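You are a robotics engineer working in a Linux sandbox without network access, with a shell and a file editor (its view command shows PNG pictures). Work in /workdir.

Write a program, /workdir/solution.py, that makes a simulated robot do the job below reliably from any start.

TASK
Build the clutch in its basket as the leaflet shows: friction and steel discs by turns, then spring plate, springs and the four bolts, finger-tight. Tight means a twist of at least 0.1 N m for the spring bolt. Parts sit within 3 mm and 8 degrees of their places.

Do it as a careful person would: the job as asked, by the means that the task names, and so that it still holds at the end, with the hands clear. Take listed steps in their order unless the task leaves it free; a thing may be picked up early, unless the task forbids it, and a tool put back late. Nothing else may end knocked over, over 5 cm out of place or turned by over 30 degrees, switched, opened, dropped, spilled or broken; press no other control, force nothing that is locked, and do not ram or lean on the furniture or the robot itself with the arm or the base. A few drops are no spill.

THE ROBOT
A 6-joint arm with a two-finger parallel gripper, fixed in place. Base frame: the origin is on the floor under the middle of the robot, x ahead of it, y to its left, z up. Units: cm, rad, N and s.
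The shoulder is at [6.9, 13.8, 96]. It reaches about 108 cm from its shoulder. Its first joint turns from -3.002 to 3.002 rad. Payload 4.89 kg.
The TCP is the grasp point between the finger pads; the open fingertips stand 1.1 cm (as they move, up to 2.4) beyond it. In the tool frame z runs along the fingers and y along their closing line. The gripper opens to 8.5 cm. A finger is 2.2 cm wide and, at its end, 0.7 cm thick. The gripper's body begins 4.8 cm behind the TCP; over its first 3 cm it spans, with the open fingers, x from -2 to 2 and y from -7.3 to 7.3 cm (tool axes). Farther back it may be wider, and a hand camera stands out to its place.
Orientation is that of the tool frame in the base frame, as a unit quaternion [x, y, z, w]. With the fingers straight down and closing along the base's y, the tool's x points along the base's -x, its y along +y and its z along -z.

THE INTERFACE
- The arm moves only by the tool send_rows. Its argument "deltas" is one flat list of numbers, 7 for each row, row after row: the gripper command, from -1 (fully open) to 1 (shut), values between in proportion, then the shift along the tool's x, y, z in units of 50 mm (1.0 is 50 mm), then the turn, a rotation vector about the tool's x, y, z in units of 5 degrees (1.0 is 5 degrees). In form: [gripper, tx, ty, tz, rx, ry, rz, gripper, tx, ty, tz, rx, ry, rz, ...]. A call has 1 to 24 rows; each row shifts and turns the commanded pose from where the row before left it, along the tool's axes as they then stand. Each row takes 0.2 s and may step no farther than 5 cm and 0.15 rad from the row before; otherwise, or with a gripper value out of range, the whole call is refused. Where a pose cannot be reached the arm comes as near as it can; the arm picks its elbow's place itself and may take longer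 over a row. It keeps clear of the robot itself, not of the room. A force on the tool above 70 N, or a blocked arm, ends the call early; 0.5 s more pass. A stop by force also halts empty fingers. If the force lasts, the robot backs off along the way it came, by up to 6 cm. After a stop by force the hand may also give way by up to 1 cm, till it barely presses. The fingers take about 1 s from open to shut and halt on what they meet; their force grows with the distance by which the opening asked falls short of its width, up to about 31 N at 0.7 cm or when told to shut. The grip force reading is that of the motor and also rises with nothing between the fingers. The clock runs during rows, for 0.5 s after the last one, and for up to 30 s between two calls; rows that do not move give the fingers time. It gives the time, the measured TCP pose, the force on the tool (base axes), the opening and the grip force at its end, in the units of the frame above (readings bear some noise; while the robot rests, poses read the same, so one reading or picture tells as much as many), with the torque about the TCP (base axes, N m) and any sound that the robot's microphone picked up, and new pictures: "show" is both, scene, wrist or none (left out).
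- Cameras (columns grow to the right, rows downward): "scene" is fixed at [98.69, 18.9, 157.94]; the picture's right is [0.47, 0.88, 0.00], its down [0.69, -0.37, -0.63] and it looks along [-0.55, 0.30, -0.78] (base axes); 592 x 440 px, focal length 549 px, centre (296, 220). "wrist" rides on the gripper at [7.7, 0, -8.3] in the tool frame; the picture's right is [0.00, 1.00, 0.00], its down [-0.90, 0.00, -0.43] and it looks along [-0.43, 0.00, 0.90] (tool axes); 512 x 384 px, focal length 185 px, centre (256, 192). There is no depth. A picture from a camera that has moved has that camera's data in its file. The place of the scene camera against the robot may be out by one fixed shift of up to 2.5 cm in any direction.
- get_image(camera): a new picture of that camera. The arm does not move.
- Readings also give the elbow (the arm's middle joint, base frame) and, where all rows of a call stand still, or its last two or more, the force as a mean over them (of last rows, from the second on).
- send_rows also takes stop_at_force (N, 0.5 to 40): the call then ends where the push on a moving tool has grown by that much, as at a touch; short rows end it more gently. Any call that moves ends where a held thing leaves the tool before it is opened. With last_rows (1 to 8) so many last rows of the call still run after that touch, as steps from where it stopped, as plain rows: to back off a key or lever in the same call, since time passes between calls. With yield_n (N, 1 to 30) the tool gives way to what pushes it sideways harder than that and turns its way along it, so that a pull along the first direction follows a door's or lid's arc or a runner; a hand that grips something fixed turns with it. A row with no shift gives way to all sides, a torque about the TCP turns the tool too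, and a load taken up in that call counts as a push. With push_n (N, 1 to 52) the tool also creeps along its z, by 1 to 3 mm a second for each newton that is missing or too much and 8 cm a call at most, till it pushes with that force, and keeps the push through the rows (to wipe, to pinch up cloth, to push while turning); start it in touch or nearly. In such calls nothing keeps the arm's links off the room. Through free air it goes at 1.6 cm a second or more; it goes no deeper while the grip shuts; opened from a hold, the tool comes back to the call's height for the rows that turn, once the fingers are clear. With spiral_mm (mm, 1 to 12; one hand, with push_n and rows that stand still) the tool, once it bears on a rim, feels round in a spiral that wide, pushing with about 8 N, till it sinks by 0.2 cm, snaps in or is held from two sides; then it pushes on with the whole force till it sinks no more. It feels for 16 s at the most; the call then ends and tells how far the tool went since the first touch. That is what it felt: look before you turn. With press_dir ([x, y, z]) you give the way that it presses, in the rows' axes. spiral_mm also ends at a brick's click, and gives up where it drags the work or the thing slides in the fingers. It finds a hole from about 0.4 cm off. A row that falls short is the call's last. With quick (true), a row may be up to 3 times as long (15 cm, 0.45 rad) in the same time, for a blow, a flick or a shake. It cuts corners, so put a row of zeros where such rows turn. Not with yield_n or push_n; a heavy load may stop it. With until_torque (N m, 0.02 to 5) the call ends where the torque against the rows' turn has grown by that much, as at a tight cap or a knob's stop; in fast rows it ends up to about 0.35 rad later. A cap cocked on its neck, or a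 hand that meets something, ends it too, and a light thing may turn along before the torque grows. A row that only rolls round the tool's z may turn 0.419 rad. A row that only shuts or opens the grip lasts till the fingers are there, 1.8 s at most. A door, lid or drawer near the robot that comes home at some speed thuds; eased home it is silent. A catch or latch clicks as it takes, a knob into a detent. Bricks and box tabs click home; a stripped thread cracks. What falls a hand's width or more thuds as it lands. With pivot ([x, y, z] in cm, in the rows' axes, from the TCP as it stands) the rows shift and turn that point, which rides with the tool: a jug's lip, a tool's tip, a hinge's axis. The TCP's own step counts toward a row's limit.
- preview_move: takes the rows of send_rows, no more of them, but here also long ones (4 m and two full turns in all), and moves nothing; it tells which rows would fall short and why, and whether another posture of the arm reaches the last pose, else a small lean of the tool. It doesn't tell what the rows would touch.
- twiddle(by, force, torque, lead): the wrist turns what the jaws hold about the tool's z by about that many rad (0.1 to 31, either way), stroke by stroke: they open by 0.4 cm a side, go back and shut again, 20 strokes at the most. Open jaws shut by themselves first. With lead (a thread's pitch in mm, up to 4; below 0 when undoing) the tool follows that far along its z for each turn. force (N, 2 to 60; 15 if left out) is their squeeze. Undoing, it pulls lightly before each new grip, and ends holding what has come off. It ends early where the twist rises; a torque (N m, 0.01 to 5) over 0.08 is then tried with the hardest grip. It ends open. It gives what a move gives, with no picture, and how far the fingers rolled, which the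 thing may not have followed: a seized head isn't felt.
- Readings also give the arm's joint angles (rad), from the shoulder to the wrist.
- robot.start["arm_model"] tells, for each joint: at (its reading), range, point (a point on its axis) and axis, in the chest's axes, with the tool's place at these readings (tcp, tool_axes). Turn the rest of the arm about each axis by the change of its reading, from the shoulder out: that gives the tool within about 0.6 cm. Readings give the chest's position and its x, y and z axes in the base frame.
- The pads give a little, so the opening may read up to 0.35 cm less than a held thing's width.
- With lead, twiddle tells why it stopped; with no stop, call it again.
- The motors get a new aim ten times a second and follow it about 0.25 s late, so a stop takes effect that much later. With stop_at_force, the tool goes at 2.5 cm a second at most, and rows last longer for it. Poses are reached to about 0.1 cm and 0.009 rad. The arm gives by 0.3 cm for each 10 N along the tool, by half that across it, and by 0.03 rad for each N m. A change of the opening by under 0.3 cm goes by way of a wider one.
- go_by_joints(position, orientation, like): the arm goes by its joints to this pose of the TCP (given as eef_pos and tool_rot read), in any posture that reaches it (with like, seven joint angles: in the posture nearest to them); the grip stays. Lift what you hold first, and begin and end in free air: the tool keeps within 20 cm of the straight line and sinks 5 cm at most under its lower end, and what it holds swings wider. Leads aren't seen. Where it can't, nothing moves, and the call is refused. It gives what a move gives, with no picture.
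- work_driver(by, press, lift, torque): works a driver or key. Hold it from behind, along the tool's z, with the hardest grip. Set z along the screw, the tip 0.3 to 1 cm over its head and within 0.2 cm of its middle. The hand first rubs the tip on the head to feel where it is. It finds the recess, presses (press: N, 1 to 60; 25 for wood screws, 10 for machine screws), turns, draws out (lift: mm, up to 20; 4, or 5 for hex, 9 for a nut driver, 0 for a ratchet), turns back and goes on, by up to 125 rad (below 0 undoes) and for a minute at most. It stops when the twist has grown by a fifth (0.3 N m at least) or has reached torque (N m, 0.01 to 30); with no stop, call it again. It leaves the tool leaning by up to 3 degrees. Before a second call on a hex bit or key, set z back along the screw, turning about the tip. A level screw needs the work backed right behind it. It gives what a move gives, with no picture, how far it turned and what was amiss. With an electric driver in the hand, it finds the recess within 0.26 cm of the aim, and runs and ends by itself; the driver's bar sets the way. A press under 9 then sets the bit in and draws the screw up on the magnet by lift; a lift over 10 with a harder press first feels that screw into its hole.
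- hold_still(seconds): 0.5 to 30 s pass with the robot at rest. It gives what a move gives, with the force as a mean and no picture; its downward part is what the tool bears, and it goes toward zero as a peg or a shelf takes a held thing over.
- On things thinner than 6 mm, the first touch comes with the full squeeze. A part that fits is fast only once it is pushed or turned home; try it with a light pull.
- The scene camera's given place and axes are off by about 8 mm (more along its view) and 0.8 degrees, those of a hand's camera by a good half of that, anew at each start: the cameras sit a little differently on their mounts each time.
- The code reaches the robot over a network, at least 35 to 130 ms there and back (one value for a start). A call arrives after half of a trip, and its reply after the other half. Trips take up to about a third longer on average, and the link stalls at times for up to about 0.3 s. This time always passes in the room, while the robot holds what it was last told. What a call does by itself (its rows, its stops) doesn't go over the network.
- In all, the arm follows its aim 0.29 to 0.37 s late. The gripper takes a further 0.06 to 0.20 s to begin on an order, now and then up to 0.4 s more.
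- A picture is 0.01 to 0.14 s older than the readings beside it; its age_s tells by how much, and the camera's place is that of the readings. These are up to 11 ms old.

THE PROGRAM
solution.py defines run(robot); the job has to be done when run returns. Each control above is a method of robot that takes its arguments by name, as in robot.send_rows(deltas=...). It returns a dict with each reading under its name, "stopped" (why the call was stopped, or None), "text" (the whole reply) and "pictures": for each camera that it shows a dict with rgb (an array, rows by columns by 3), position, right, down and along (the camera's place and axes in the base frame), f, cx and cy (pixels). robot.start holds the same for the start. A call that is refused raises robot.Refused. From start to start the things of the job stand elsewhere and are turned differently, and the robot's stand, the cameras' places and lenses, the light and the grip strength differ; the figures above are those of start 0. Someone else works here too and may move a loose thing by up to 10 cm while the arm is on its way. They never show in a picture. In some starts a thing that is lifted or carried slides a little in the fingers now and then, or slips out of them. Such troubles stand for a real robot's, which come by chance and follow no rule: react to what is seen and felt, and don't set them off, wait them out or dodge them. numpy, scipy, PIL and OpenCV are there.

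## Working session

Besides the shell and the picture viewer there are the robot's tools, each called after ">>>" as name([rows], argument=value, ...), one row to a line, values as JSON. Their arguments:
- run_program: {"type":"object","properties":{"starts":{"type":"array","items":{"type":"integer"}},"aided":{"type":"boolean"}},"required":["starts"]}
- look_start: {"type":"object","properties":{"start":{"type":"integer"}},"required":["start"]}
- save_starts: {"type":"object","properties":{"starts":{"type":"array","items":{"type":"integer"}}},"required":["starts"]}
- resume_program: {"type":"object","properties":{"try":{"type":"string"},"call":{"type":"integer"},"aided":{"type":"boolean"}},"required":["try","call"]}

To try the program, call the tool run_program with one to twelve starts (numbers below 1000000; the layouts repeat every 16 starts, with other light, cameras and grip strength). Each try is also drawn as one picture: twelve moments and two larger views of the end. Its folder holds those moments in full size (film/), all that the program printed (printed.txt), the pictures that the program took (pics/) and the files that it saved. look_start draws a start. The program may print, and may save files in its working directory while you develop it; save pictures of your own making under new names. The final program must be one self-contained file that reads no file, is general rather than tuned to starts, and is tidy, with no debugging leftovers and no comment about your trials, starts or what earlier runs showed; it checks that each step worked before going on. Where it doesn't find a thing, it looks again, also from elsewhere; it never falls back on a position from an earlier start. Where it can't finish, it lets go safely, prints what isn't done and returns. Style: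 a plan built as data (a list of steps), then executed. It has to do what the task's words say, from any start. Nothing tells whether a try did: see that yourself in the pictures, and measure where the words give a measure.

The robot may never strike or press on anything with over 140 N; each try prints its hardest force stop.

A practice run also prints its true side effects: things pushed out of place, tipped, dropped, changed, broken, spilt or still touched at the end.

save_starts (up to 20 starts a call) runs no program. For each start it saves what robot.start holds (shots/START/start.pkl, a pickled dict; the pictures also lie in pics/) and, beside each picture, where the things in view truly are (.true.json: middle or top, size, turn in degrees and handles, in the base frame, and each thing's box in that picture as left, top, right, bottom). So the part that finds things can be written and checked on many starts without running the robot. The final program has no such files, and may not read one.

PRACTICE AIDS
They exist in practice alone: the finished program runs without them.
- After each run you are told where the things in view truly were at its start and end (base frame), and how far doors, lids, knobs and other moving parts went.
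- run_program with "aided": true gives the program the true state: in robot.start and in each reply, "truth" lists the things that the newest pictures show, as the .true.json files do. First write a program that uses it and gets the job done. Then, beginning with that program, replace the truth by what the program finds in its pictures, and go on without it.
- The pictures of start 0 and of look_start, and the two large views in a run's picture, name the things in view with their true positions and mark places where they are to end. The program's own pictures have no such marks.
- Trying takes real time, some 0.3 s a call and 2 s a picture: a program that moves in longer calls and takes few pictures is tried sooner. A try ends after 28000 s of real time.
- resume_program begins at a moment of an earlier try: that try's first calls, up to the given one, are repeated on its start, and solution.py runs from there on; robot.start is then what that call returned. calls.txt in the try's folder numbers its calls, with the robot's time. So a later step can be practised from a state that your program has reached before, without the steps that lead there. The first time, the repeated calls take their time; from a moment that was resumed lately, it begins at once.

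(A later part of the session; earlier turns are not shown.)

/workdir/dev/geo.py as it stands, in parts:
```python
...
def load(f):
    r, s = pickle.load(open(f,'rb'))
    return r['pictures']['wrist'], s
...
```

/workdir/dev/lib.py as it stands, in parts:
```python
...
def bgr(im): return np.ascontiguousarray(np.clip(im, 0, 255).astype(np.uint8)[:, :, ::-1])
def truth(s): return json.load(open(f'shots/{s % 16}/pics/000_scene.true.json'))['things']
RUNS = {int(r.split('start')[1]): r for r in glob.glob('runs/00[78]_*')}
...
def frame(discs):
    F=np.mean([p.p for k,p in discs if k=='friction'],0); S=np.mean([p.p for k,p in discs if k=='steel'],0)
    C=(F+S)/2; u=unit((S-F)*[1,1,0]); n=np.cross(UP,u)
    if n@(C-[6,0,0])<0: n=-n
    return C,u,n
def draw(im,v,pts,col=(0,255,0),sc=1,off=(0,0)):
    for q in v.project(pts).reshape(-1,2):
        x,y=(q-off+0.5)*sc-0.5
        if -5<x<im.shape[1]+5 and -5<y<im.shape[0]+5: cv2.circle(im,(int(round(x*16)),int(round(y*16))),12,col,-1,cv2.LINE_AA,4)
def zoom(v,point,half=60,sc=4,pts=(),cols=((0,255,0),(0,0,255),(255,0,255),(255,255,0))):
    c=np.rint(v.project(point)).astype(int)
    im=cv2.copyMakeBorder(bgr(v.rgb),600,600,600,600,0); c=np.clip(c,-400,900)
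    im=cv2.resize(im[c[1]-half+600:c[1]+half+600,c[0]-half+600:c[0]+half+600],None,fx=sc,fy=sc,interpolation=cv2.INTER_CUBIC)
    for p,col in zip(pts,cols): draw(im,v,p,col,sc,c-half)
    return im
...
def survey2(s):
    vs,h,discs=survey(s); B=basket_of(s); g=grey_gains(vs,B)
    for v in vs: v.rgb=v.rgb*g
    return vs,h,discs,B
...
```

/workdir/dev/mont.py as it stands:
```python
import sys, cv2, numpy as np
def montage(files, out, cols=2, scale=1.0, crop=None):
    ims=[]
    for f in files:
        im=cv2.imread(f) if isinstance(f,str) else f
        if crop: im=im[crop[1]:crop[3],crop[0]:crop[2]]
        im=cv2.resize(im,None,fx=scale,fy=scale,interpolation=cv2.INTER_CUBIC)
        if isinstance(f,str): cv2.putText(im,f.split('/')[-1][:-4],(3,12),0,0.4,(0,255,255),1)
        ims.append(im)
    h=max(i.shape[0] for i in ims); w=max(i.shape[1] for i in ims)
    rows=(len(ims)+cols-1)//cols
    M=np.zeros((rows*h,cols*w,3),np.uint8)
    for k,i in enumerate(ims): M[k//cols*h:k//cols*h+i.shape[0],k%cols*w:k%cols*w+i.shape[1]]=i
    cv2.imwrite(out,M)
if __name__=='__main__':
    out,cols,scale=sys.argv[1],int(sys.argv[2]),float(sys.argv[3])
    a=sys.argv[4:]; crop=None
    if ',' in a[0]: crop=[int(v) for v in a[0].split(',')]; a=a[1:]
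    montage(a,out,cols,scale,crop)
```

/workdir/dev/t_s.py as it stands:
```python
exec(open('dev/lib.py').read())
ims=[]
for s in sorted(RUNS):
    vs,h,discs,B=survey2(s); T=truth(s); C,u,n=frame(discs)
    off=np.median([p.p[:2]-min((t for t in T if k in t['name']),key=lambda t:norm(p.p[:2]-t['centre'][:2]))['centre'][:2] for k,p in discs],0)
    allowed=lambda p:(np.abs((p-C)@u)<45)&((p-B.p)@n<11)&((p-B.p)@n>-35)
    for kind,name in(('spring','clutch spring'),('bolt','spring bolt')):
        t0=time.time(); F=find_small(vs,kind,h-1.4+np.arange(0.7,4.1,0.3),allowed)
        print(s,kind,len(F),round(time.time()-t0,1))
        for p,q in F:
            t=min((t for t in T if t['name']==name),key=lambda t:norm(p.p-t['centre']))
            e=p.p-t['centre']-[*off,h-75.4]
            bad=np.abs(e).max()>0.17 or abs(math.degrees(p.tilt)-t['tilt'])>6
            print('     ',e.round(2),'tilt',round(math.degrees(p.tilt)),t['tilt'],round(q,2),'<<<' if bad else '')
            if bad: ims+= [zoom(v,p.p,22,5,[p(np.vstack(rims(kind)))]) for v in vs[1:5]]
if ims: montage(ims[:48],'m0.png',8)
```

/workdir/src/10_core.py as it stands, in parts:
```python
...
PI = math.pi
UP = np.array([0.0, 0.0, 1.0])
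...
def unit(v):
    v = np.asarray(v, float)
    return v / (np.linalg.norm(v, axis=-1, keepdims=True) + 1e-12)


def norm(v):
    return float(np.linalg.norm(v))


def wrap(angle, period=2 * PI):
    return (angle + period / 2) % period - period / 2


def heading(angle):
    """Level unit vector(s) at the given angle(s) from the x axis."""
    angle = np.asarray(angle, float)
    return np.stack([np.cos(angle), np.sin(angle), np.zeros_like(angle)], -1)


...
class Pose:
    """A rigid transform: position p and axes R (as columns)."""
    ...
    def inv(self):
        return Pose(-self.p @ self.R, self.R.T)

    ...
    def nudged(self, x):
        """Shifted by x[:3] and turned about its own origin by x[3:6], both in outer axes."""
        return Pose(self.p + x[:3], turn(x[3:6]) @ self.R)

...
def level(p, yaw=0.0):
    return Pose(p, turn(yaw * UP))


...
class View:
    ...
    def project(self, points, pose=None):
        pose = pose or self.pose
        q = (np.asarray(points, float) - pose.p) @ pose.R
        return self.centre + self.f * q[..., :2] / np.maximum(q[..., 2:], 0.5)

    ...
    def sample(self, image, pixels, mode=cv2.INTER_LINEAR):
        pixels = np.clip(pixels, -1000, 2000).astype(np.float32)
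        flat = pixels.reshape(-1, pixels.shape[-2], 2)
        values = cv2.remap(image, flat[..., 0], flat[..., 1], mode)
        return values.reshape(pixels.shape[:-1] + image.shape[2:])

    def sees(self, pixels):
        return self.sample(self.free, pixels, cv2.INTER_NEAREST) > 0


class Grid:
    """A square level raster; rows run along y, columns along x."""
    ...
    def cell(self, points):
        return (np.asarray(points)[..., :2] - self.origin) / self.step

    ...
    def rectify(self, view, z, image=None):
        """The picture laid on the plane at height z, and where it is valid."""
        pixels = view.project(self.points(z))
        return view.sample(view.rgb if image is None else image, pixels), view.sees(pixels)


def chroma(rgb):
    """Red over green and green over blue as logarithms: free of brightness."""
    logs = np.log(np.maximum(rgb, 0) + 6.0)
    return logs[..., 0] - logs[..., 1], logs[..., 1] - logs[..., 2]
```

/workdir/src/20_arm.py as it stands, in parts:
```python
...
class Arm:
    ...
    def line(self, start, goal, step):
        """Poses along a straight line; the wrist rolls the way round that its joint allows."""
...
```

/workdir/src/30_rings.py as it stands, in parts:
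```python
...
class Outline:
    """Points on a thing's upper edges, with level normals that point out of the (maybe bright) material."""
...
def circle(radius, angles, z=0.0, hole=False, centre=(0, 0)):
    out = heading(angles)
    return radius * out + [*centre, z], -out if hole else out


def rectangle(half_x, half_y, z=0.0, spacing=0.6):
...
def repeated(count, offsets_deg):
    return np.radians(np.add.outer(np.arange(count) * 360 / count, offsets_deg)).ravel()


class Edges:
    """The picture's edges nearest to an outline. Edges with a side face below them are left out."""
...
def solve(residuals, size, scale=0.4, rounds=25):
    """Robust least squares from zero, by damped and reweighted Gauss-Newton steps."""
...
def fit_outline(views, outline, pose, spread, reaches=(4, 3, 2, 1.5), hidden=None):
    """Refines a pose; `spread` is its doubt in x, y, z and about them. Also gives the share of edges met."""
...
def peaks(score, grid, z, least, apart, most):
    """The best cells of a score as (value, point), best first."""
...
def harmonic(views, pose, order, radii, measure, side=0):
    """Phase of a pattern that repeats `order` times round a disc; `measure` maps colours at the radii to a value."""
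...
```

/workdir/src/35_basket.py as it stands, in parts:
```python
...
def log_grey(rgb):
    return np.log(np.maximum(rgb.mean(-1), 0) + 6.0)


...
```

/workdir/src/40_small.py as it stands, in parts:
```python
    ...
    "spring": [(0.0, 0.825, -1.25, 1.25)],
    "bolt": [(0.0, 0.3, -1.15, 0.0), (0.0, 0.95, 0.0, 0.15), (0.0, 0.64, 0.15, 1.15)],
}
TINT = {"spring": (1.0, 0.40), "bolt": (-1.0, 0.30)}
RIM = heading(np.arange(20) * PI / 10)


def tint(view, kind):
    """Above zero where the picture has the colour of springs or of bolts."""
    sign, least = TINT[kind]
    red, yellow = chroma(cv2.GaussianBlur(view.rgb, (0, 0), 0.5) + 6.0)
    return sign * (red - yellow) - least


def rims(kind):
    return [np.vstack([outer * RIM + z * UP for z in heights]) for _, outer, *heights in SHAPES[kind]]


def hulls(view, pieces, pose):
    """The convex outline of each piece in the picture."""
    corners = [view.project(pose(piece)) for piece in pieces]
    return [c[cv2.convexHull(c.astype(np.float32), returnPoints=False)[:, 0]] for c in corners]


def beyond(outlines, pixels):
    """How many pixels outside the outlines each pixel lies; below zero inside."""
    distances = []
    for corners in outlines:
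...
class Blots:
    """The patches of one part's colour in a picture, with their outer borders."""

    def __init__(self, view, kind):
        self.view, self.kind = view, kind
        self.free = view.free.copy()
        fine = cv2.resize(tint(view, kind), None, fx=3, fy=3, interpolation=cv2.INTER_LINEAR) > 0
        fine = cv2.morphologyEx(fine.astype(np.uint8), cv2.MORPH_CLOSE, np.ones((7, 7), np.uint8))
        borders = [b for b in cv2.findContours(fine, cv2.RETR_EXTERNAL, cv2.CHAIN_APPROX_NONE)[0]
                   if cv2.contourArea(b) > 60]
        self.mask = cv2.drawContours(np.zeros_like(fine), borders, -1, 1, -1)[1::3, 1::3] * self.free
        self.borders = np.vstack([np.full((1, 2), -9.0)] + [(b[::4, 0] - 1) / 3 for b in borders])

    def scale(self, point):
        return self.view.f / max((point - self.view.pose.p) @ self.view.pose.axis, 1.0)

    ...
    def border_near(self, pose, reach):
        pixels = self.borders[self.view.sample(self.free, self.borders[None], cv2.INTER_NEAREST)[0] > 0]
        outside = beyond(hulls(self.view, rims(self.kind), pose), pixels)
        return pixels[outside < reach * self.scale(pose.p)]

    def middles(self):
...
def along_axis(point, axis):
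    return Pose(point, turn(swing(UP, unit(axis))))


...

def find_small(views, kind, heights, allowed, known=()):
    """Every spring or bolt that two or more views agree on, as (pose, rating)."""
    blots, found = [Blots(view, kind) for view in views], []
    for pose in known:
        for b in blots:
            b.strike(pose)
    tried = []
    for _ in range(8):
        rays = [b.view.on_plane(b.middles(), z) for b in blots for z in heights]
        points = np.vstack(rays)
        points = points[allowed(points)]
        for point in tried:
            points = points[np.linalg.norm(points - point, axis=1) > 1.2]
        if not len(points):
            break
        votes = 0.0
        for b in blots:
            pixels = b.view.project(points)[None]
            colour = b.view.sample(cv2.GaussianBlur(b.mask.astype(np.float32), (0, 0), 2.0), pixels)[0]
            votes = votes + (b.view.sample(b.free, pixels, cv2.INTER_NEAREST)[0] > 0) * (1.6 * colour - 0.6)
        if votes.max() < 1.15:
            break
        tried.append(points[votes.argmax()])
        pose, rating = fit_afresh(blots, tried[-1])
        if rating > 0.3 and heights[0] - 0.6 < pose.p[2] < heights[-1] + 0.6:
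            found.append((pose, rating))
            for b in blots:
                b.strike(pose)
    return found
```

```bash
cd /workdir && cat > dev/t_x.py <<'E'
exec(open('dev/lib.py').read())
ims=[]
for s,i in [(5,3),(17,2),(17,3),(14,2),(20,1)]:
    vs,h,discs,B=survey2(s); T=truth(s)
    off=np.median([p.p[:2]-min((t for t in T if k in t['name']),key=lambda t:norm(p.p[:2]-t['centre'][:2]))['centre'][:2] for k,p in discs],0)
    t=[t for t in T if t['name']=='spring bolt'][i]; p=np.array(t['centre'])+[*off,0.05]
    for v in vs[:5]:
        b=Blots(v,'bolt'); im=zoom(v,p,20,9,[p[None]]); c=np.rint(v.project(p)).astype(int)-20
        for q in b.borders:
            x,y=((q-c+.5)*9-.5).astype(int); cv2.circle(im,(int(x),int(y)),1,(0,0,255),-1)
        if t['tilt'] in(0,180):
          for hl in hulls(v,rims('bolt'),along_axis(p,UP*(1 if t['tilt']==0 else -1))): cv2.polylines(im,[((hl-c+.5)*9-.5).astype(np.int32)],True,(0,255,0))
        ims.append(im)
montage(ims,'m0.png',5)
E
python3 dev/t_x.py
```

```text
(no output)
```

View /workdir/m0.png

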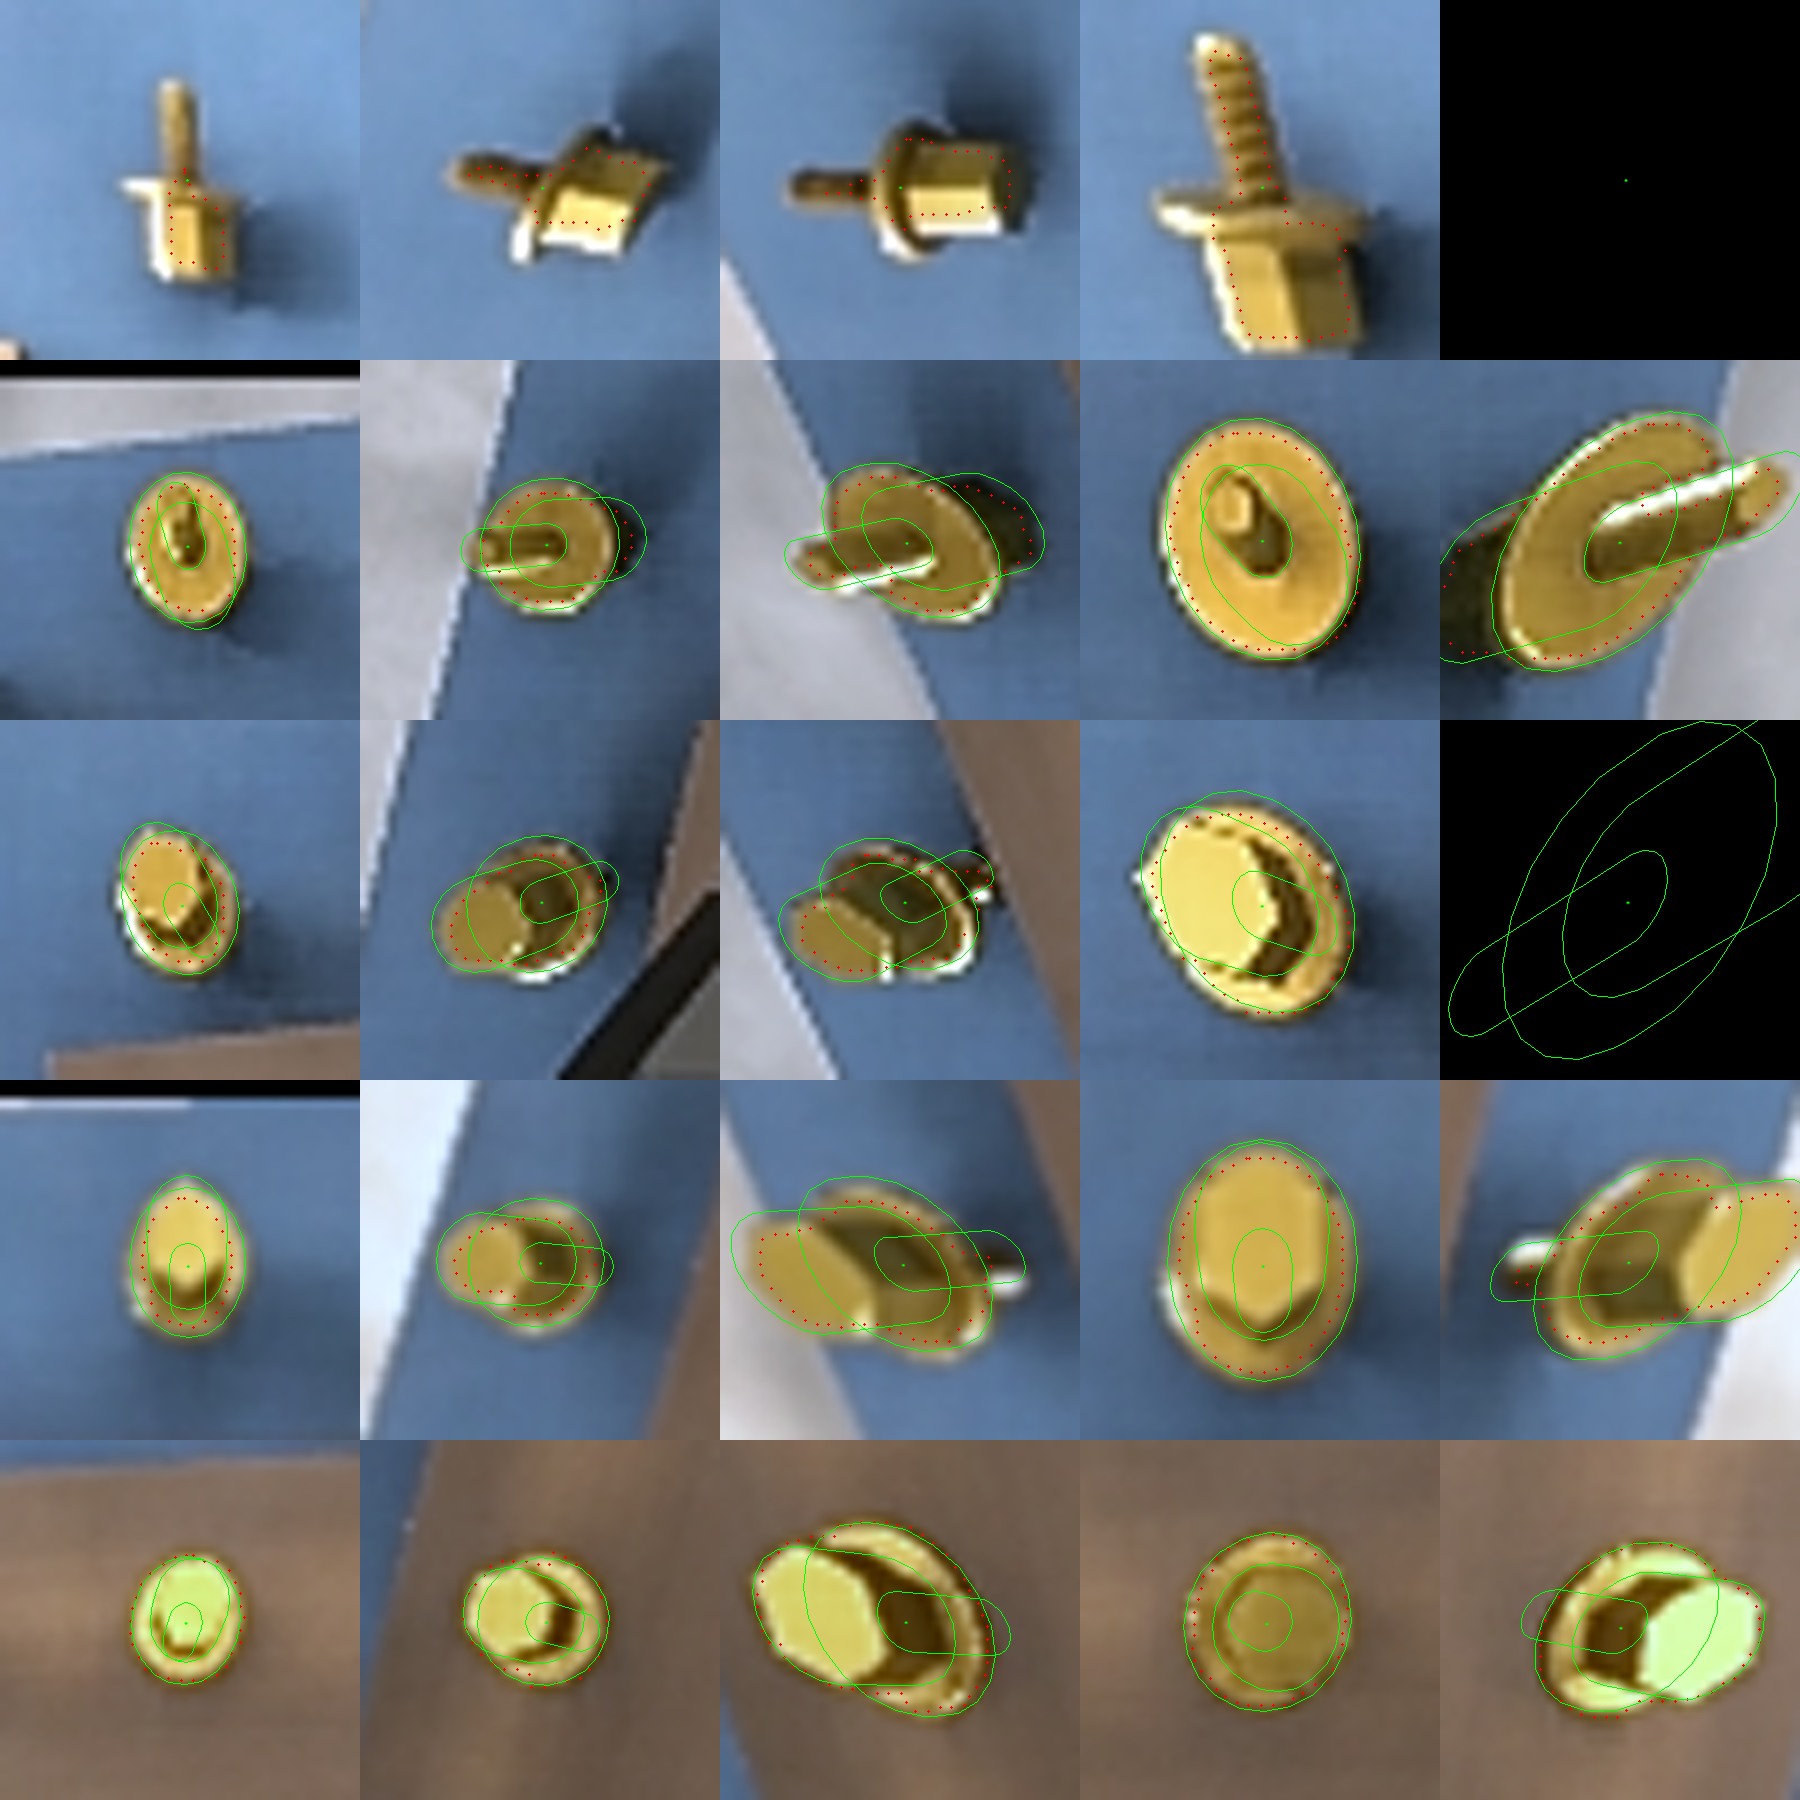

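```bash
cd /workdir && python3 - <<'E'
s=open('src/40_small.py').read()
a=s.index('TINT = '); b=s.index('def rims')
s=s[:a]+'''RIM = heading(np.arange(20) * PI / 10)


def tint(view, kind):
    """Above zero where the picture has the colour of springs or of bolts."""
    rgb = cv2.GaussianBlur(view.rgb, (0, 0), 0.5) + 6.0
    red, yellow = chroma(rgb)
    if kind == "spring":
        return red - yellow - 0.42
    core = cv2.morphologyEx((yellow - red > 0.3).astype(np.uint8), cv2.MORPH_OPEN, np.ones((2, 2), np.uint8))
    apart = cv2.distanceTransform(1 - core, cv2.DIST_L2, 3)
    behind = ((apart > 3) & (view.free > 0)).astype(np.float32) + 1e-4

    def over_background(image):
        return image - cv2.GaussianBlur(image * behind, (0, 0), 2.5) / cv2.GaussianBlur(behind, (0, 0), 2.5)

    grey = rgb.mean(2)
    glint = np.minimum(over_background(grey) - 60, grey - 170) / 150
    fringe = np.maximum(over_background(yellow - np.maximum(red - 0.3, 0)) - 0.28, glint)
    return np.where(core > 0, np.maximum(fringe, 0.1), np.minimum(fringe, 0.2 * (3.5 - apart)))


'''+s[b:]
s=s.replace('''    def __init__(self, view, kind):
        self.view, self.kind = view, kind
''','''    def __init__(self, view, kind, hidden=None):
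        self.view, self.kind, self.hidden = view, kind, hidden
''')
s=s.replace('''        outside = beyond(hulls(self.view, rims(self.kind), pose), pixels)
        return pixels[outside < reach * self.scale(pose.p)]
''','''        pixels = pixels[beyond(hulls(self.view, rims(self.kind), pose), pixels) < reach * self.scale(pose.p)]
        if self.hidden and len(pixels):
            rays, eye = self.view.rays(pixels), self.view.pose.p
            pixels = pixels[~self.hidden(self.view, eye + rays * (rays @ (pose.p - eye) - 0.3)[:, None])]
        return pixels
''')
s=s.replace('''def find_small(views, kind, heights, allowed, known=()):''','''def find_small(views, kind, heights, allowed, known=(), hidden=None):''')
s=s.replace('[Blots(view, kind) for view in views]','[Blots(view, kind, hidden) for view in views]')
s=s.replace('(0.0, 0.3, -1.15, 0.0), (0.0, 0.95, 0.0, 0.15), (0.0, 0.64, 0.15, 1.15)','(0.0, 0.25, -1.15, 0.0), (0.0, 0.95, 0.0, 0.2), (0.0, 0.62, 0.2, 1.1)')
open('src/40_small.py','w').write(s)
E
cat > src/45_flat.py <<'E'


# ---------------------------------------------------------------- the spring plate, the boards and the holder

HOLE_RADIUS = 0.6
OUTLINES["plate"] = Outline(circle(DISC_RADIUS, repeated(48, [0])),
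                            *[circle(HOLE_RADIUS, repeated(12, [0]), 0.0, True, post[:2]) for post in POSTS])
BOARD, HOLDER = (14.4, 14.4, 0.0, 0.4), (9.2, 5.0, 0.0, 1.9)
SLOT_OFFSET, RAIL_OFFSET = 7.2, 2.7


def mosaic(views, grid, z, feature):
    """A feature of the colours, laid on the plane at height z and averaged over the views."""
    total, count = 0.0, 1e-3
    for view in views:
        rgb, seen = grid.rectify(view, z, cv2.GaussianBlur(view.rgb, (0, 0), 0.8))
        weight = seen * np.maximum(-unit(grid.points(z) - view.pose.p)[..., 2], 0) ** 4
        total, count = total + weight * feature(sum(chroma(rgb)) / 2), count + weight
    return (total / count).astype(np.float32)


def correlate(image, grid, *terms):
    """At each cell, a weighted sum of the image's means over sets of offsets."""
    size = int(max(np.abs(offsets[:, :2]).max() for _, offsets in terms) / grid.step) + 1
    kernel = np.zeros((2 * size + 1,) * 2, np.float32)
    for weight, offsets in terms:
        cells = np.rint(offsets[:, :2] / grid.step).astype(int) + size
        np.add.at(kernel, (cells[:, 1], cells[:, 0]), weight / len(offsets))
    return cv2.filter2D(image, -1, kernel, borderType=cv2.BORDER_CONSTANT)


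def plate_scores(views, grid, z):
    grey = mosaic(views, grid, z, lambda warmth: np.exp(-((warmth + 0.05) / 0.11) ** 2))
    inside = np.multiply.outer([1.5, 3.4, 3.8, 4.4], heading(repeated(36, [0]))).reshape(-1, 3)
    return correlate(grey, grid, (1, inside), (-1, 6.2 * heading(repeated(48, [0]))))


def fit_plate(views, pose, spread=(0.5, 0.5, 0.4, 0.15, 0.15), known=False, hidden=None):
    """The plate's pose, with its holes where the basket has its posts, and the share of its edges that were met."""
    if not known:
        pose, _ = fit_outline(views, OUTLINES["plain"], pose, (*spread, 1e-5), (10, 7, 5, 3), hidden)
        pose = pose.spun(harmonic(views, pose, 4, [2.4, 2.8], lambda a, b: log_grey(a + b)))
    return fit_outline(views, OUTLINES["plate"], pose, (*spread, 0.1), (4, 3, 2, 1.5), hidden)


def fit_box(views, box, pose):
    outline = Outline(rectangle(box[0], box[1], box[3]))
    return fit_outline(views, outline, pose, (0.5, 0.5, 1e-5, 1e-5, 1e-5, 0.05), (5, 3, 2))[0]


def find_boxes(views, grid, bench, box, count):
    """The poses of wooden slabs of this size on the bench."""
    wood = mosaic(views, grid, bench + box[3], lambda warmth: np.clip(warmth / 0.2, -1, 0.5))
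    points, normals = rectangle(box[0], box[1], spacing=grid.step)
    yaws = np.arange(0, PI / 2 if box[0] == box[1] else PI, 0.5 / box[0])
    scores = np.array([correlate(wood, grid, (1, spun(points - 0.6 * normals)), (-1, spun(points + 0.6 * normals)))
                       for spun in (level([0, 0, 0], yaw) for yaw in yaws)])
    found = []
    for score, point in peaks(scores.max(0), grid, bench, 0.6, 1.5 * box[1], count):
        column, row = np.rint(grid.cell(point)).astype(int)
        pose = fit_box(views, box, level(point, yaws[scores[:, row, column].argmax()]))
        TRACE('box', box, round(score, 2), pose.p.round(2), round(math.degrees(pose.yaw), 1))  # DEV
        found.append(pose)
    return found
E
cat > dev/t_f.py <<'E'
exec(open('dev/lib.py').read())
TRACE=print
ims=[]; out={}
for s in sorted(RUNS):
    vs,h,discs,B=survey2(s); T=truth(s); C,u,n=frame(discs); t0=time.time()
    g=Grid(C,50,0.4); bench=h-1.4
    boards=find_boxes(vs,g,bench,BOARD,2); holder=find_boxes(vs,g,bench,HOLDER,1)
    sc=plate_scores(vs,g,bench+2); P=g.points(0)
    sc[(np.linalg.norm((P-B.p)[...,:2],axis=2)<8)]=0
    pk=peaks(sc,g,bench+2,0,5,2)
    near=sorted(vs,key=lambda v:norm(v.pose.p-pk[0][1]))
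    p,sh=fit_plate(vs,level(pk[0][1]))
    t=[t for t in T if 'plate' in t['name']][0]
    print(s,'plate',[round(q,2) for q,_ in pk],(p([0,0,0.55])-t['centre']).round(2),round(math.degrees(p.tilt),1),t['tilt'],round(math.degrees(wrap(p.yaw-math.radians(t['yaw']),PI/2)),1),round(sh,2),round(time.time()-t0,1))
    im=cv2.resize(bgr(vs[0].rgb),None,fx=1.3,fy=1.3,interpolation=cv2.INTER_CUBIC)
    for b in boards: draw(im,vs[0],b(rectangle(*BOARD[:2],0.4)[0]),sc=1.3)
    for b in holder: draw(im,vs[0],b(rectangle(*HOLDER[:2],1.9)[0]),sc=1.3)
    draw(im,vs[0],p(OUTLINES['plate'].points),(0,0,255),sc=1.3)
    ims.append(im[:330]); out[s]=[(b.p,b.R) for b in boards+holder+[p]]
montage(ims,'m0.png',3); pickle.dump(out,open('dev/flat.pkl','wb'))
E
python3 dev/t_f.py; sed -i 's/(np.abs((p-C)@u)<45)/(np.abs((p-C)@u)<38)/' dev/t_s.py; sed -i "s/'m0.png'/'m1.png'/" dev/t_s.py; python3 dev/t_s.py | grep -A8 bolt | grep -v "^--"
```

```text
box (14.4, 14.4, 0.0, 0.4) 1.38 [69.64 65.28 74.05] -1.2
box (14.4, 14.4, 0.0, 0.4) 1.28 [16.23 66.06 74.05] -1.5
box (9.2, 5.0, 0.0, 1.9) 1.16 [43.45 58.27 74.05] 7.5
5 plate [0.83, 0.55] [-0.02 -0.1   0.09] 0.9 0 -0.8 0.74 1.9
box (14.4, 14.4, 0.0, 0.4) 1.26 [15.65 62.57 73.97] 3.0
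box (14.4, 14.4, 0.0, 0.4) 1.22 [68.22 64.81 73.97] 0.1
box (9.2, 5.0, 0.0, 1.9) 1.35 [43.27 55.43 73.97] 0.0
12 plate [0.87, 0.54] [-0.17 -0.04 -0.02] 6.4 6 0.3 0.83 1.9
box (14.4, 14.4, 0.0, 0.4) 1.36 [ 5.65 60.25 74.  ] 87.3
box (14.4, 14.4, 0.0, 0.4) 1.35 [59.53 62.89 74.  ] 0.7
box (9.2, 5.0, 0.0, 1.9) 1.26 [33.55 50.58 74.  ] -0.0
14 plate [0.94, 0.56] [ 0.08  0.07 -0.01] 2.4 1 0.7 0.8 1.8
box (14.4, 14.4, 0.0, 0.4) 1.36 [82.17  5.44 74.01] 47.4
box (14.4, 14.4, 0.0, 0.4) 1.21 [44.72 44.24 74.01] 44.3
box (9.2, 5.0, 0.0, 1.9) 1.26 [59.51 19.1  74.01] 135.0
17 plate [0.85, 0.55] [ 0.13 -0.07 -0.05] 1.7 1 0.4 0.88 1.8
box (14.4, 14.4, 0.0, 0.4) 1.34 [55.89 45.79 73.96] 45.3
box (14.4, 14.4, 0.0, 0.4) 1.22 [91.9   8.91 73.96] 45.6
box (9.2, 5.0, 0.0, 1.9) 1.21 [65.94 19.69 73.96] 134.9
18 plate [0.85, 0.46] [0.2  0.01 0.33] 11.2 10 3.2 0.45 1.9
box (14.4, 14.4, 0.0, 0.4) 1.4 [49.06 46.93 73.98] 42.3
box (14.4, 14.4, 0.0, 0.4) 1.11 [87.05 11.93 73.98] 46.4
box (9.2, 5.0, 0.0, 1.9) 1.24 [62.2  23.41 73.98] 135.0
19 plate [0.6, 0.46] [-0.14  0.14  0.  ] 12.3 12 -0.5 0.83 1.9
box (14.4, 14.4, 0.0, 0.4) 1.28 [68.47 63.81 73.98] -1.0
box (14.4, 14.4, 0.0, 0.4) 1.2 [15.78 62.94 73.98] 2.7
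box (9.2, 5.0, 0.0, 1.9) 1.31 [43.33 56.91 73.98] 0.6
20 plate [0.78, 0.55] [-0.02  0.17 -0.04] 15.5 15 0.6 0.83 1.8
box (14.4, 14.4, 0.0, 0.4) 1.28 [10.48 67.9  74.07] 1.2
box (14.4, 14.4, 0.0, 0.4) 1.14 [64.42 68.71 74.07] 3.3
box (9.2, 5.0, 0.0, 1.9) 1.43 [38.45 60.37 74.07] -0.1
23 plate [0.9, 0.6] [ 0.02 -0.08  0.03] 2.6 2 -0.3 0.81 1.5
box (14.4, 14.4, 0.0, 0.4) 1.42 [12.04 55.74 73.98] -1.6
box (14.4, 14.4, 0.0, 0.4) 1.09 [64.93 55.96 73.98] 0.9
box (9.2, 5.0, 0.0, 1.9) 1.36 [39.92 44.21 73.98] -1.2
24 plate [0.81, 0.6] [ 0.   -0.07  0.02] 1.1 0 -0.3 0.79 1.6
box (14.4, 14.4, 0.0, 0.4) 1.36 [16.64 61.36 73.96] -0.8
box (14.4, 14.4, 0.0, 0.4) 1.24 [70.   67.89 73.96] -1.3
box (9.2, 5.0, 0.0, 1.9) 1.37 [43.57 55.44 73.96] 0.0
26 plate [0.88, 0.52] [ 0.17 -0.01 -0.06] 2.9 2 0.5 0.66 1.9
box (14.4, 14.4, 0.0, 0.4) 1.35 [ 7.03 62.98 74.02] 2.9
box (14.4, 14.4, 0.0, 0.4) 1.29 [59.29 63.2  74.02] -2.0
box (9.2, 5.0, 0.0, 1.9) 1.41 [33.54 55.33 74.02] -0.1
27 plate [0.86, 0.54] [ 0.16 -0.22 -0.  ] 2.0 1 -0.5 0.87 1.8
box (14.4, 14.4, 0.0, 0.4) 1.26 [15.12 56.08 73.99] 1.2
box (14.4, 14.4, 0.0, 0.4) 1.15 [69.6  54.71 73.99] 1.4
box (9.2, 5.0, 0.0, 1.9) 1.3 [43.51 45.54 73.99] -0.0
31 plate [0.86, 0.53] [ 0.14  0.12 -0.  ] 1.5 0 -0.1 0.71 1.8
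5 bolt 4 10.5
      [0.03 0.02 0.09] tilt 9 6 0.79 
      [ 0.03  0.07 -0.03] tilt 113 110 0.58 
      [-0.03 -0.01  0.11] tilt 1 0 0.82 
      [ 0.02 -0.01  0.11] tilt 2 0 0.73 
12 spring 4 5.3
      [ 0.03 -0.06  0.15] tilt 2 0 0.72 
      [ 0.02 -0.06 -0.05] tilt 5 0 0.73 
      [-0.03 -0.05  0.01] tilt 5 0 0.75 
12 bolt 4 12.3
      [-0.04  0.04  0.1 ] tilt 2 0 0.83 
      [0.02 0.03 0.08] tilt 2 0 0.8 
      [-0.01 -0.01  0.07] tilt 2 0 0.8 
      [-0.03 -0.03 -0.02] tilt 7 0 0.6 <<<
14 spring 4 5.2
      [ 0.07 -0.08  0.1 ] tilt 3 0 0.63 
      [0.02 0.02 0.09] tilt 88 90 0.76 
      [0.08 0.05 0.06] tilt 1 0 0.84 
14 bolt 4 11.6
      [0.02 0.08 0.11] tilt 1 0 0.81 
      [0.01 0.03 0.23] tilt 10 0 0.69 <<<
      [0.04 0.02 0.13] tilt 2 0 0.82 
      [ 0.03 -0.    0.04] tilt 0 0 0.8 
17 spring 4 5.4
      [-0.06 -0.02  0.11] tilt 2 0 0.77 
      [-0.03 -0.01  0.05] tilt 4 0 0.79 
      [ 0.03 -0.07  0.13] tilt 4 0 0.71 
17 bolt 4 12.6
      [0.01 0.   0.02] tilt 178 180 0.81 
      [-0.01  0.05  0.14] tilt 3 0 0.79 
      [0.02 0.03 0.12] tilt 2 0 0.87 
      [0.09 0.05 0.13] tilt 1 0 0.86 
18 spring 4 5.3
      [ 0.01 -0.09  0.13] tilt 3 0 0.7 
      [ 0.03 -0.06  0.08] tilt 3 0 0.66 
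      [ 0.04 -0.01  0.11] tilt 2 0 0.76 
18 bolt 4 14.4
      [ 0.01 -0.01  0.13] tilt 1 0 0.72 
      [-0.02  0.    0.12] tilt 2 0 0.79 
      [0.03 0.09 0.08] tilt 175 180 0.67 
      [ 0.06 -0.11 -0.11] tilt 1 0 0.85 
19 spring 4 5.7
      [-0.05 -0.05  0.15] tilt 1 0 0.74 
      [-0.05 -0.11 -0.06] tilt 6 0 0.75 
      [ 0.04 -0.04  0.06] tilt 3 0 0.71 
19 bolt 3 7.6
      [-0.02  0.03  0.16] tilt 5 0 0.74 
      [-0.01  0.02  0.17] tilt 6 0 0.77 <<<
      [ 0.03 -0.03  0.17] tilt 4 0 0.75 <<<
20 spring 4 5.0
      [-0.06 -0.09  0.02] tilt 1 0 0.67 
      [-0.02 -0.2   0.31] tilt 77 90 0.71 <<<
      [-0.06 -0.1   0.12] tilt 4 0 0.82 
      [ 0.09 -0.12  0.22] tilt 80 90 0.75 <<<
20 bolt 4 10.2
      [-0.02  0.02  0.15] tilt 2 0 0.74 
      [-0.05 -0.05  0.14] tilt 0 0 0.77 
      [-0.05 -0.02  0.15] tilt 4 0 0.73 
      [-0.07 -0.05  0.08] tilt 2 0 0.85 
23 spring 4 5.9
      [-0.02 -0.    0.02] tilt 87 90 0.77 
      [ 0.03 -0.04  0.1 ] tilt 2 0 0.69 
      [-0.01  0.   -0.09] tilt 90 90 0.64 
23 bolt 4 15.0
      [-0.03 -0.03  0.06] tilt 2 0 0.77 
      [-0.05 -0.03  0.12] tilt 0 0 0.77 
      [-0.03  0.03  0.13] tilt 2 0 0.66 
      [ 0.02 -0.01  0.15] tilt 6 0 0.66 
24 spring 4 5.7
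      [0.08 0.02 0.02] tilt 90 90 0.74 
      [0.08 0.01 0.15] tilt 2 0 0.84 
      [-0.01  0.02  0.06] tilt 5 0 0.47 
24 bolt 4 12.0
      [-0.01  0.08  0.13] tilt 1 0 0.74 
      [-0.02  0.08  0.14] tilt 1 0 0.74 
      [-0.04  0.07  0.13] tilt 3 0 0.75 
      [-0.04  0.09  0.11] tilt 1 0 0.71 
26 spring 4 5.7
      [ 0.04 -0.06  0.11] tilt 1 0 0.72 
      [ 0.07 -0.07  0.19] tilt 6 0 0.62 <<<
      [ 0.11 -0.    0.03] tilt 6 13 0.68 <<<
26 bolt 4 13.1
      [0.   0.04 0.09] tilt 7 0 0.65 <<<
      [-0.03  0.01  0.15] tilt 3 0 0.61 
      [ 0.02 -0.04  0.07] tilt 4 0 0.62 
      [-0.19  0.06  0.48] tilt 133 0 0.47 <<<
27 spring 4 5.7
      [-0.01 -0.02  0.07] tilt 1 0 0.81 
      [0.02 0.   0.1 ] tilt 3 0 0.77 
      [ 0.   -0.02 -0.02] tilt 4 0 0.75 
27 bolt 4 18.0
      [-0.04  0.04  0.15] tilt 2 0 0.76 
      [-0.03  0.05  0.17] tilt 4 0 0.76 
      [-0.06  0.04  0.15] tilt 1 0 0.75 
      [ 0.04 -0.01  0.04] tilt 0 0 0.85 
31 spring 4 5.1
      [ 0.03 -0.07  0.13] tilt 3 0 0.73 
      [ 0.1  -0.02  0.16] tilt 88 90 0.76 
      [ 0.03 -0.02  0.1 ] tilt 5 0 0.69 
31 bolt 4 12.6
      [0.01 0.03 0.16] tilt 4 0 0.66 
      [-0.05  0.03  0.16] tilt 2 0 0.68 
      [ 0.02 -0.04  0.12] tilt 1 0 0.83 
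      [-0.01  0.01  0.13] tilt 4 0 0.75 
```

View /workdir/m0.png

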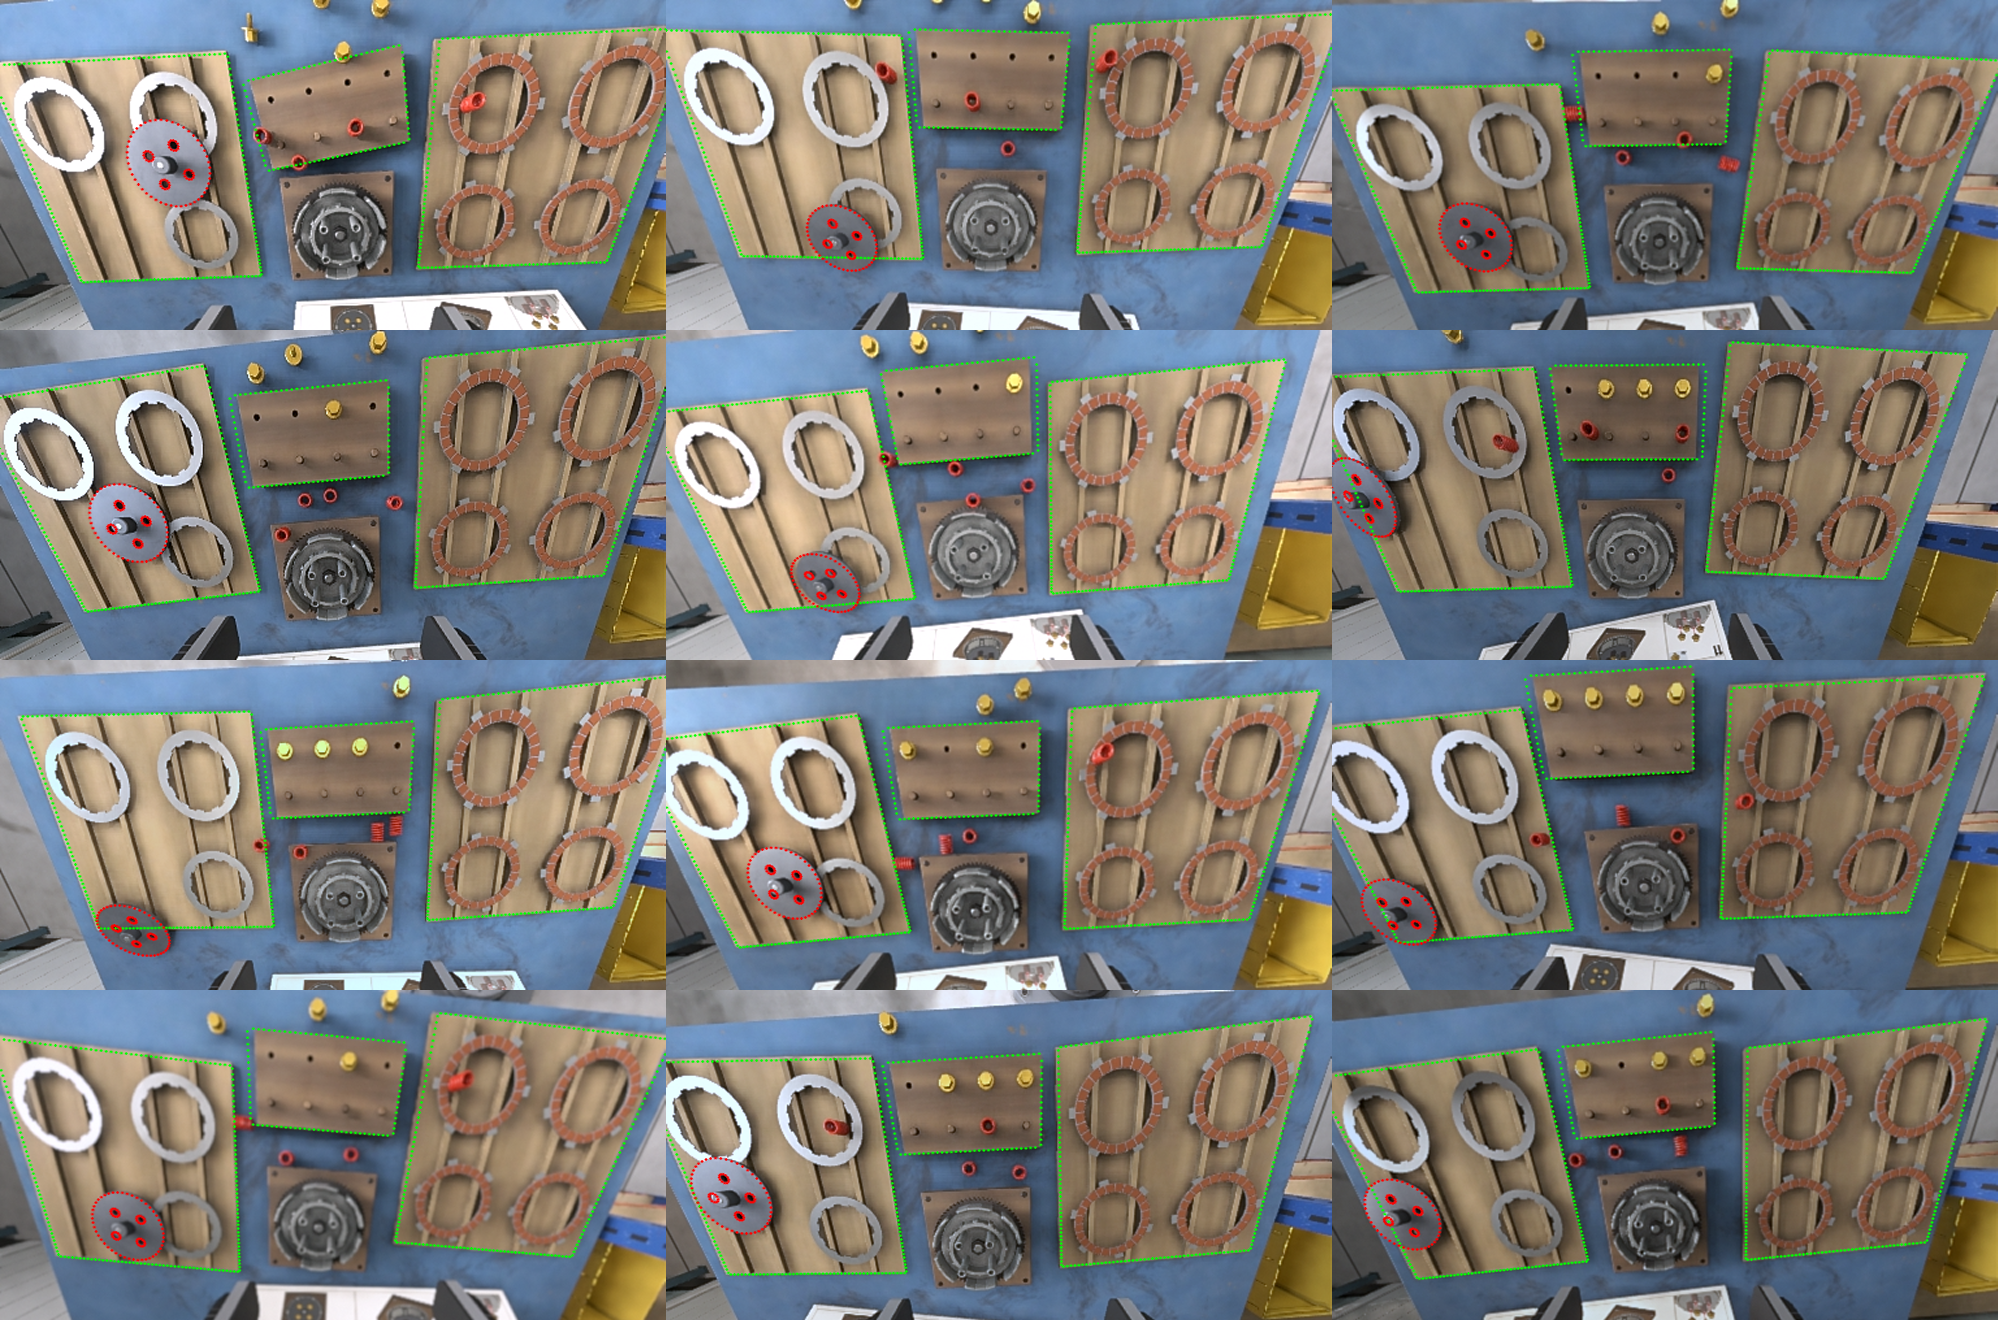

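```bash
cd /workdir && sed -i 's/(0.0, 0.25, -1.15, 0.0)/(0.0, 0.25, -1.2, 0.0)/' src/40_small.py && cat > dev/t_x.py <<'E'
exec(open('dev/lib.py').read())
F=pickle.load(open('dev/flat.pkl','rb'))
for s in sorted(RUNS):
    vs,h,discs,B=survey2(s); o=[]
    for k,box in enumerate((BOARD,BOARD,HOLDER)):
        P=Pose(*F[s][k]); box=list(box)
        for reach in (7,4,2):
            E=[Edges(v,Outline(rectangle(box[0],box[1],box[3])),P,reach) for v in vs]
            def res(x):
                Q=P.nudged([x[0],x[1],0,0,0,x[2]*.1])
                return np.concatenate([e.weights*np.sum((e.view.project(Q(e.points*[1+x[3]/box[0],1+x[4]/box[1],1]+x[5]*UP))-e.targets)*e.across,1) for e in E]+[x*.3])
            x=solve(res,6,reach*.3); P=P.nudged([x[0],x[1],0,0,0,x[2]*.1]); box[0]+=x[3]; box[1]+=x[4]; box[3]+=x[5]
        o.append(np.round([box[0],box[1],box[3]],2))
    print(s,*o,(B.inv()@P).p.round(2))
    if s in(12,20):
        ims=[]
        for PP,z,half in((Pose(*F[s][0]),1.4,16),(P,1.9,16)):
            xs=np.arange(-half,half,0.04); X,Y=np.meshgrid(xs,-xs); pts=PP(np.stack([X,Y,X*0+z],-1))
            tot=0;c=1e-3
            for v in vs:
                px=v.project(pts); w=v.sees(px)*np.maximum(-unit(pts-v.pose.p)[...,2],0)**8/np.linalg.norm(pts-v.pose.p,axis=2)**2*400
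                tot=tot+v.sample(v.rgb,px)*w[...,None]; c=c+w
            im=bgr(tot/c[...,None]*1.3)
            for t in range(-15,16):
                for y in(0,400): cv2.line(im,(400+t*25,y),(400+t*25,y+(14 if t%5==0 else 7)),(0,255,0)); cv2.line(im,(y,400+t*25),(y+(14 if t%5==0 else 7),400+t*25),(0,255,0))
            ims.append(im)
        if s==12: I=ims
        else: montage(I+ims,'m0.png',2)
E
python3 dev/t_x.py
```

```text
5 [14.45 14.46  0.59] [14.71 14.49  0.55] [8.8  4.99 1.89] [  0.08 -14.68   0.03]
12 [14.95 14.48  0.59] [14.45 14.46  0.61] [9.55 4.99 1.87] [  0.77 -17.49   0.  ]
14 [14.46 13.9   0.57] [14.51 14.5   0.53] [8.8  5.   1.87] [-1.000e-02 -1.746e+01 -1.000e-02]
17 [14.46 14.48  0.55] [14.44 14.28  0.6 ] [8.78 4.98 1.88] [-0.03 17.47  0.03]
18 [14.47 13.63  0.57] [14.49 14.49  0.54] [8.8  5.   1.83] [-3.000e-02  1.747e+01  1.000e-02]
19 [14.45 14.22  0.6 ] [14.45 14.46  0.61] [8.79 4.99 1.87] [-1.000e-02  1.748e+01  3.000e-02]
20 [14.44 14.45  0.62] [14.37 14.46  0.57] [9.65 5.   1.85] [ 8.300e-01 -1.616e+01 -1.000e-02]
23 [13.9  14.49  0.57] [14.49 14.48  0.54] [8.8  4.99 1.87] [ 0.000e+00 -1.749e+01  1.000e-02]
24 [12.7  14.48  0.58] [14.5  14.49  0.55] [9.5  5.   1.86] [ 2.290e+00 -1.872e+01  1.000e-02]
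26 [15.42 14.49  0.59] [14.49 14.5   0.56] [8.82 5.01 1.87] [-3.000e-02 -1.748e+01 -1.000e-02]
27 [14.36 14.47  0.57] [14.5  14.48  0.56] [9.69 4.99 1.86] [  0.91 -17.49   0.03]
31 [14.54 14.48  0.6 ] [14.49 14.47  0.57] [8.8  4.99 1.87] [-6.000e-02 -1.748e+01 -1.000e-02]
```

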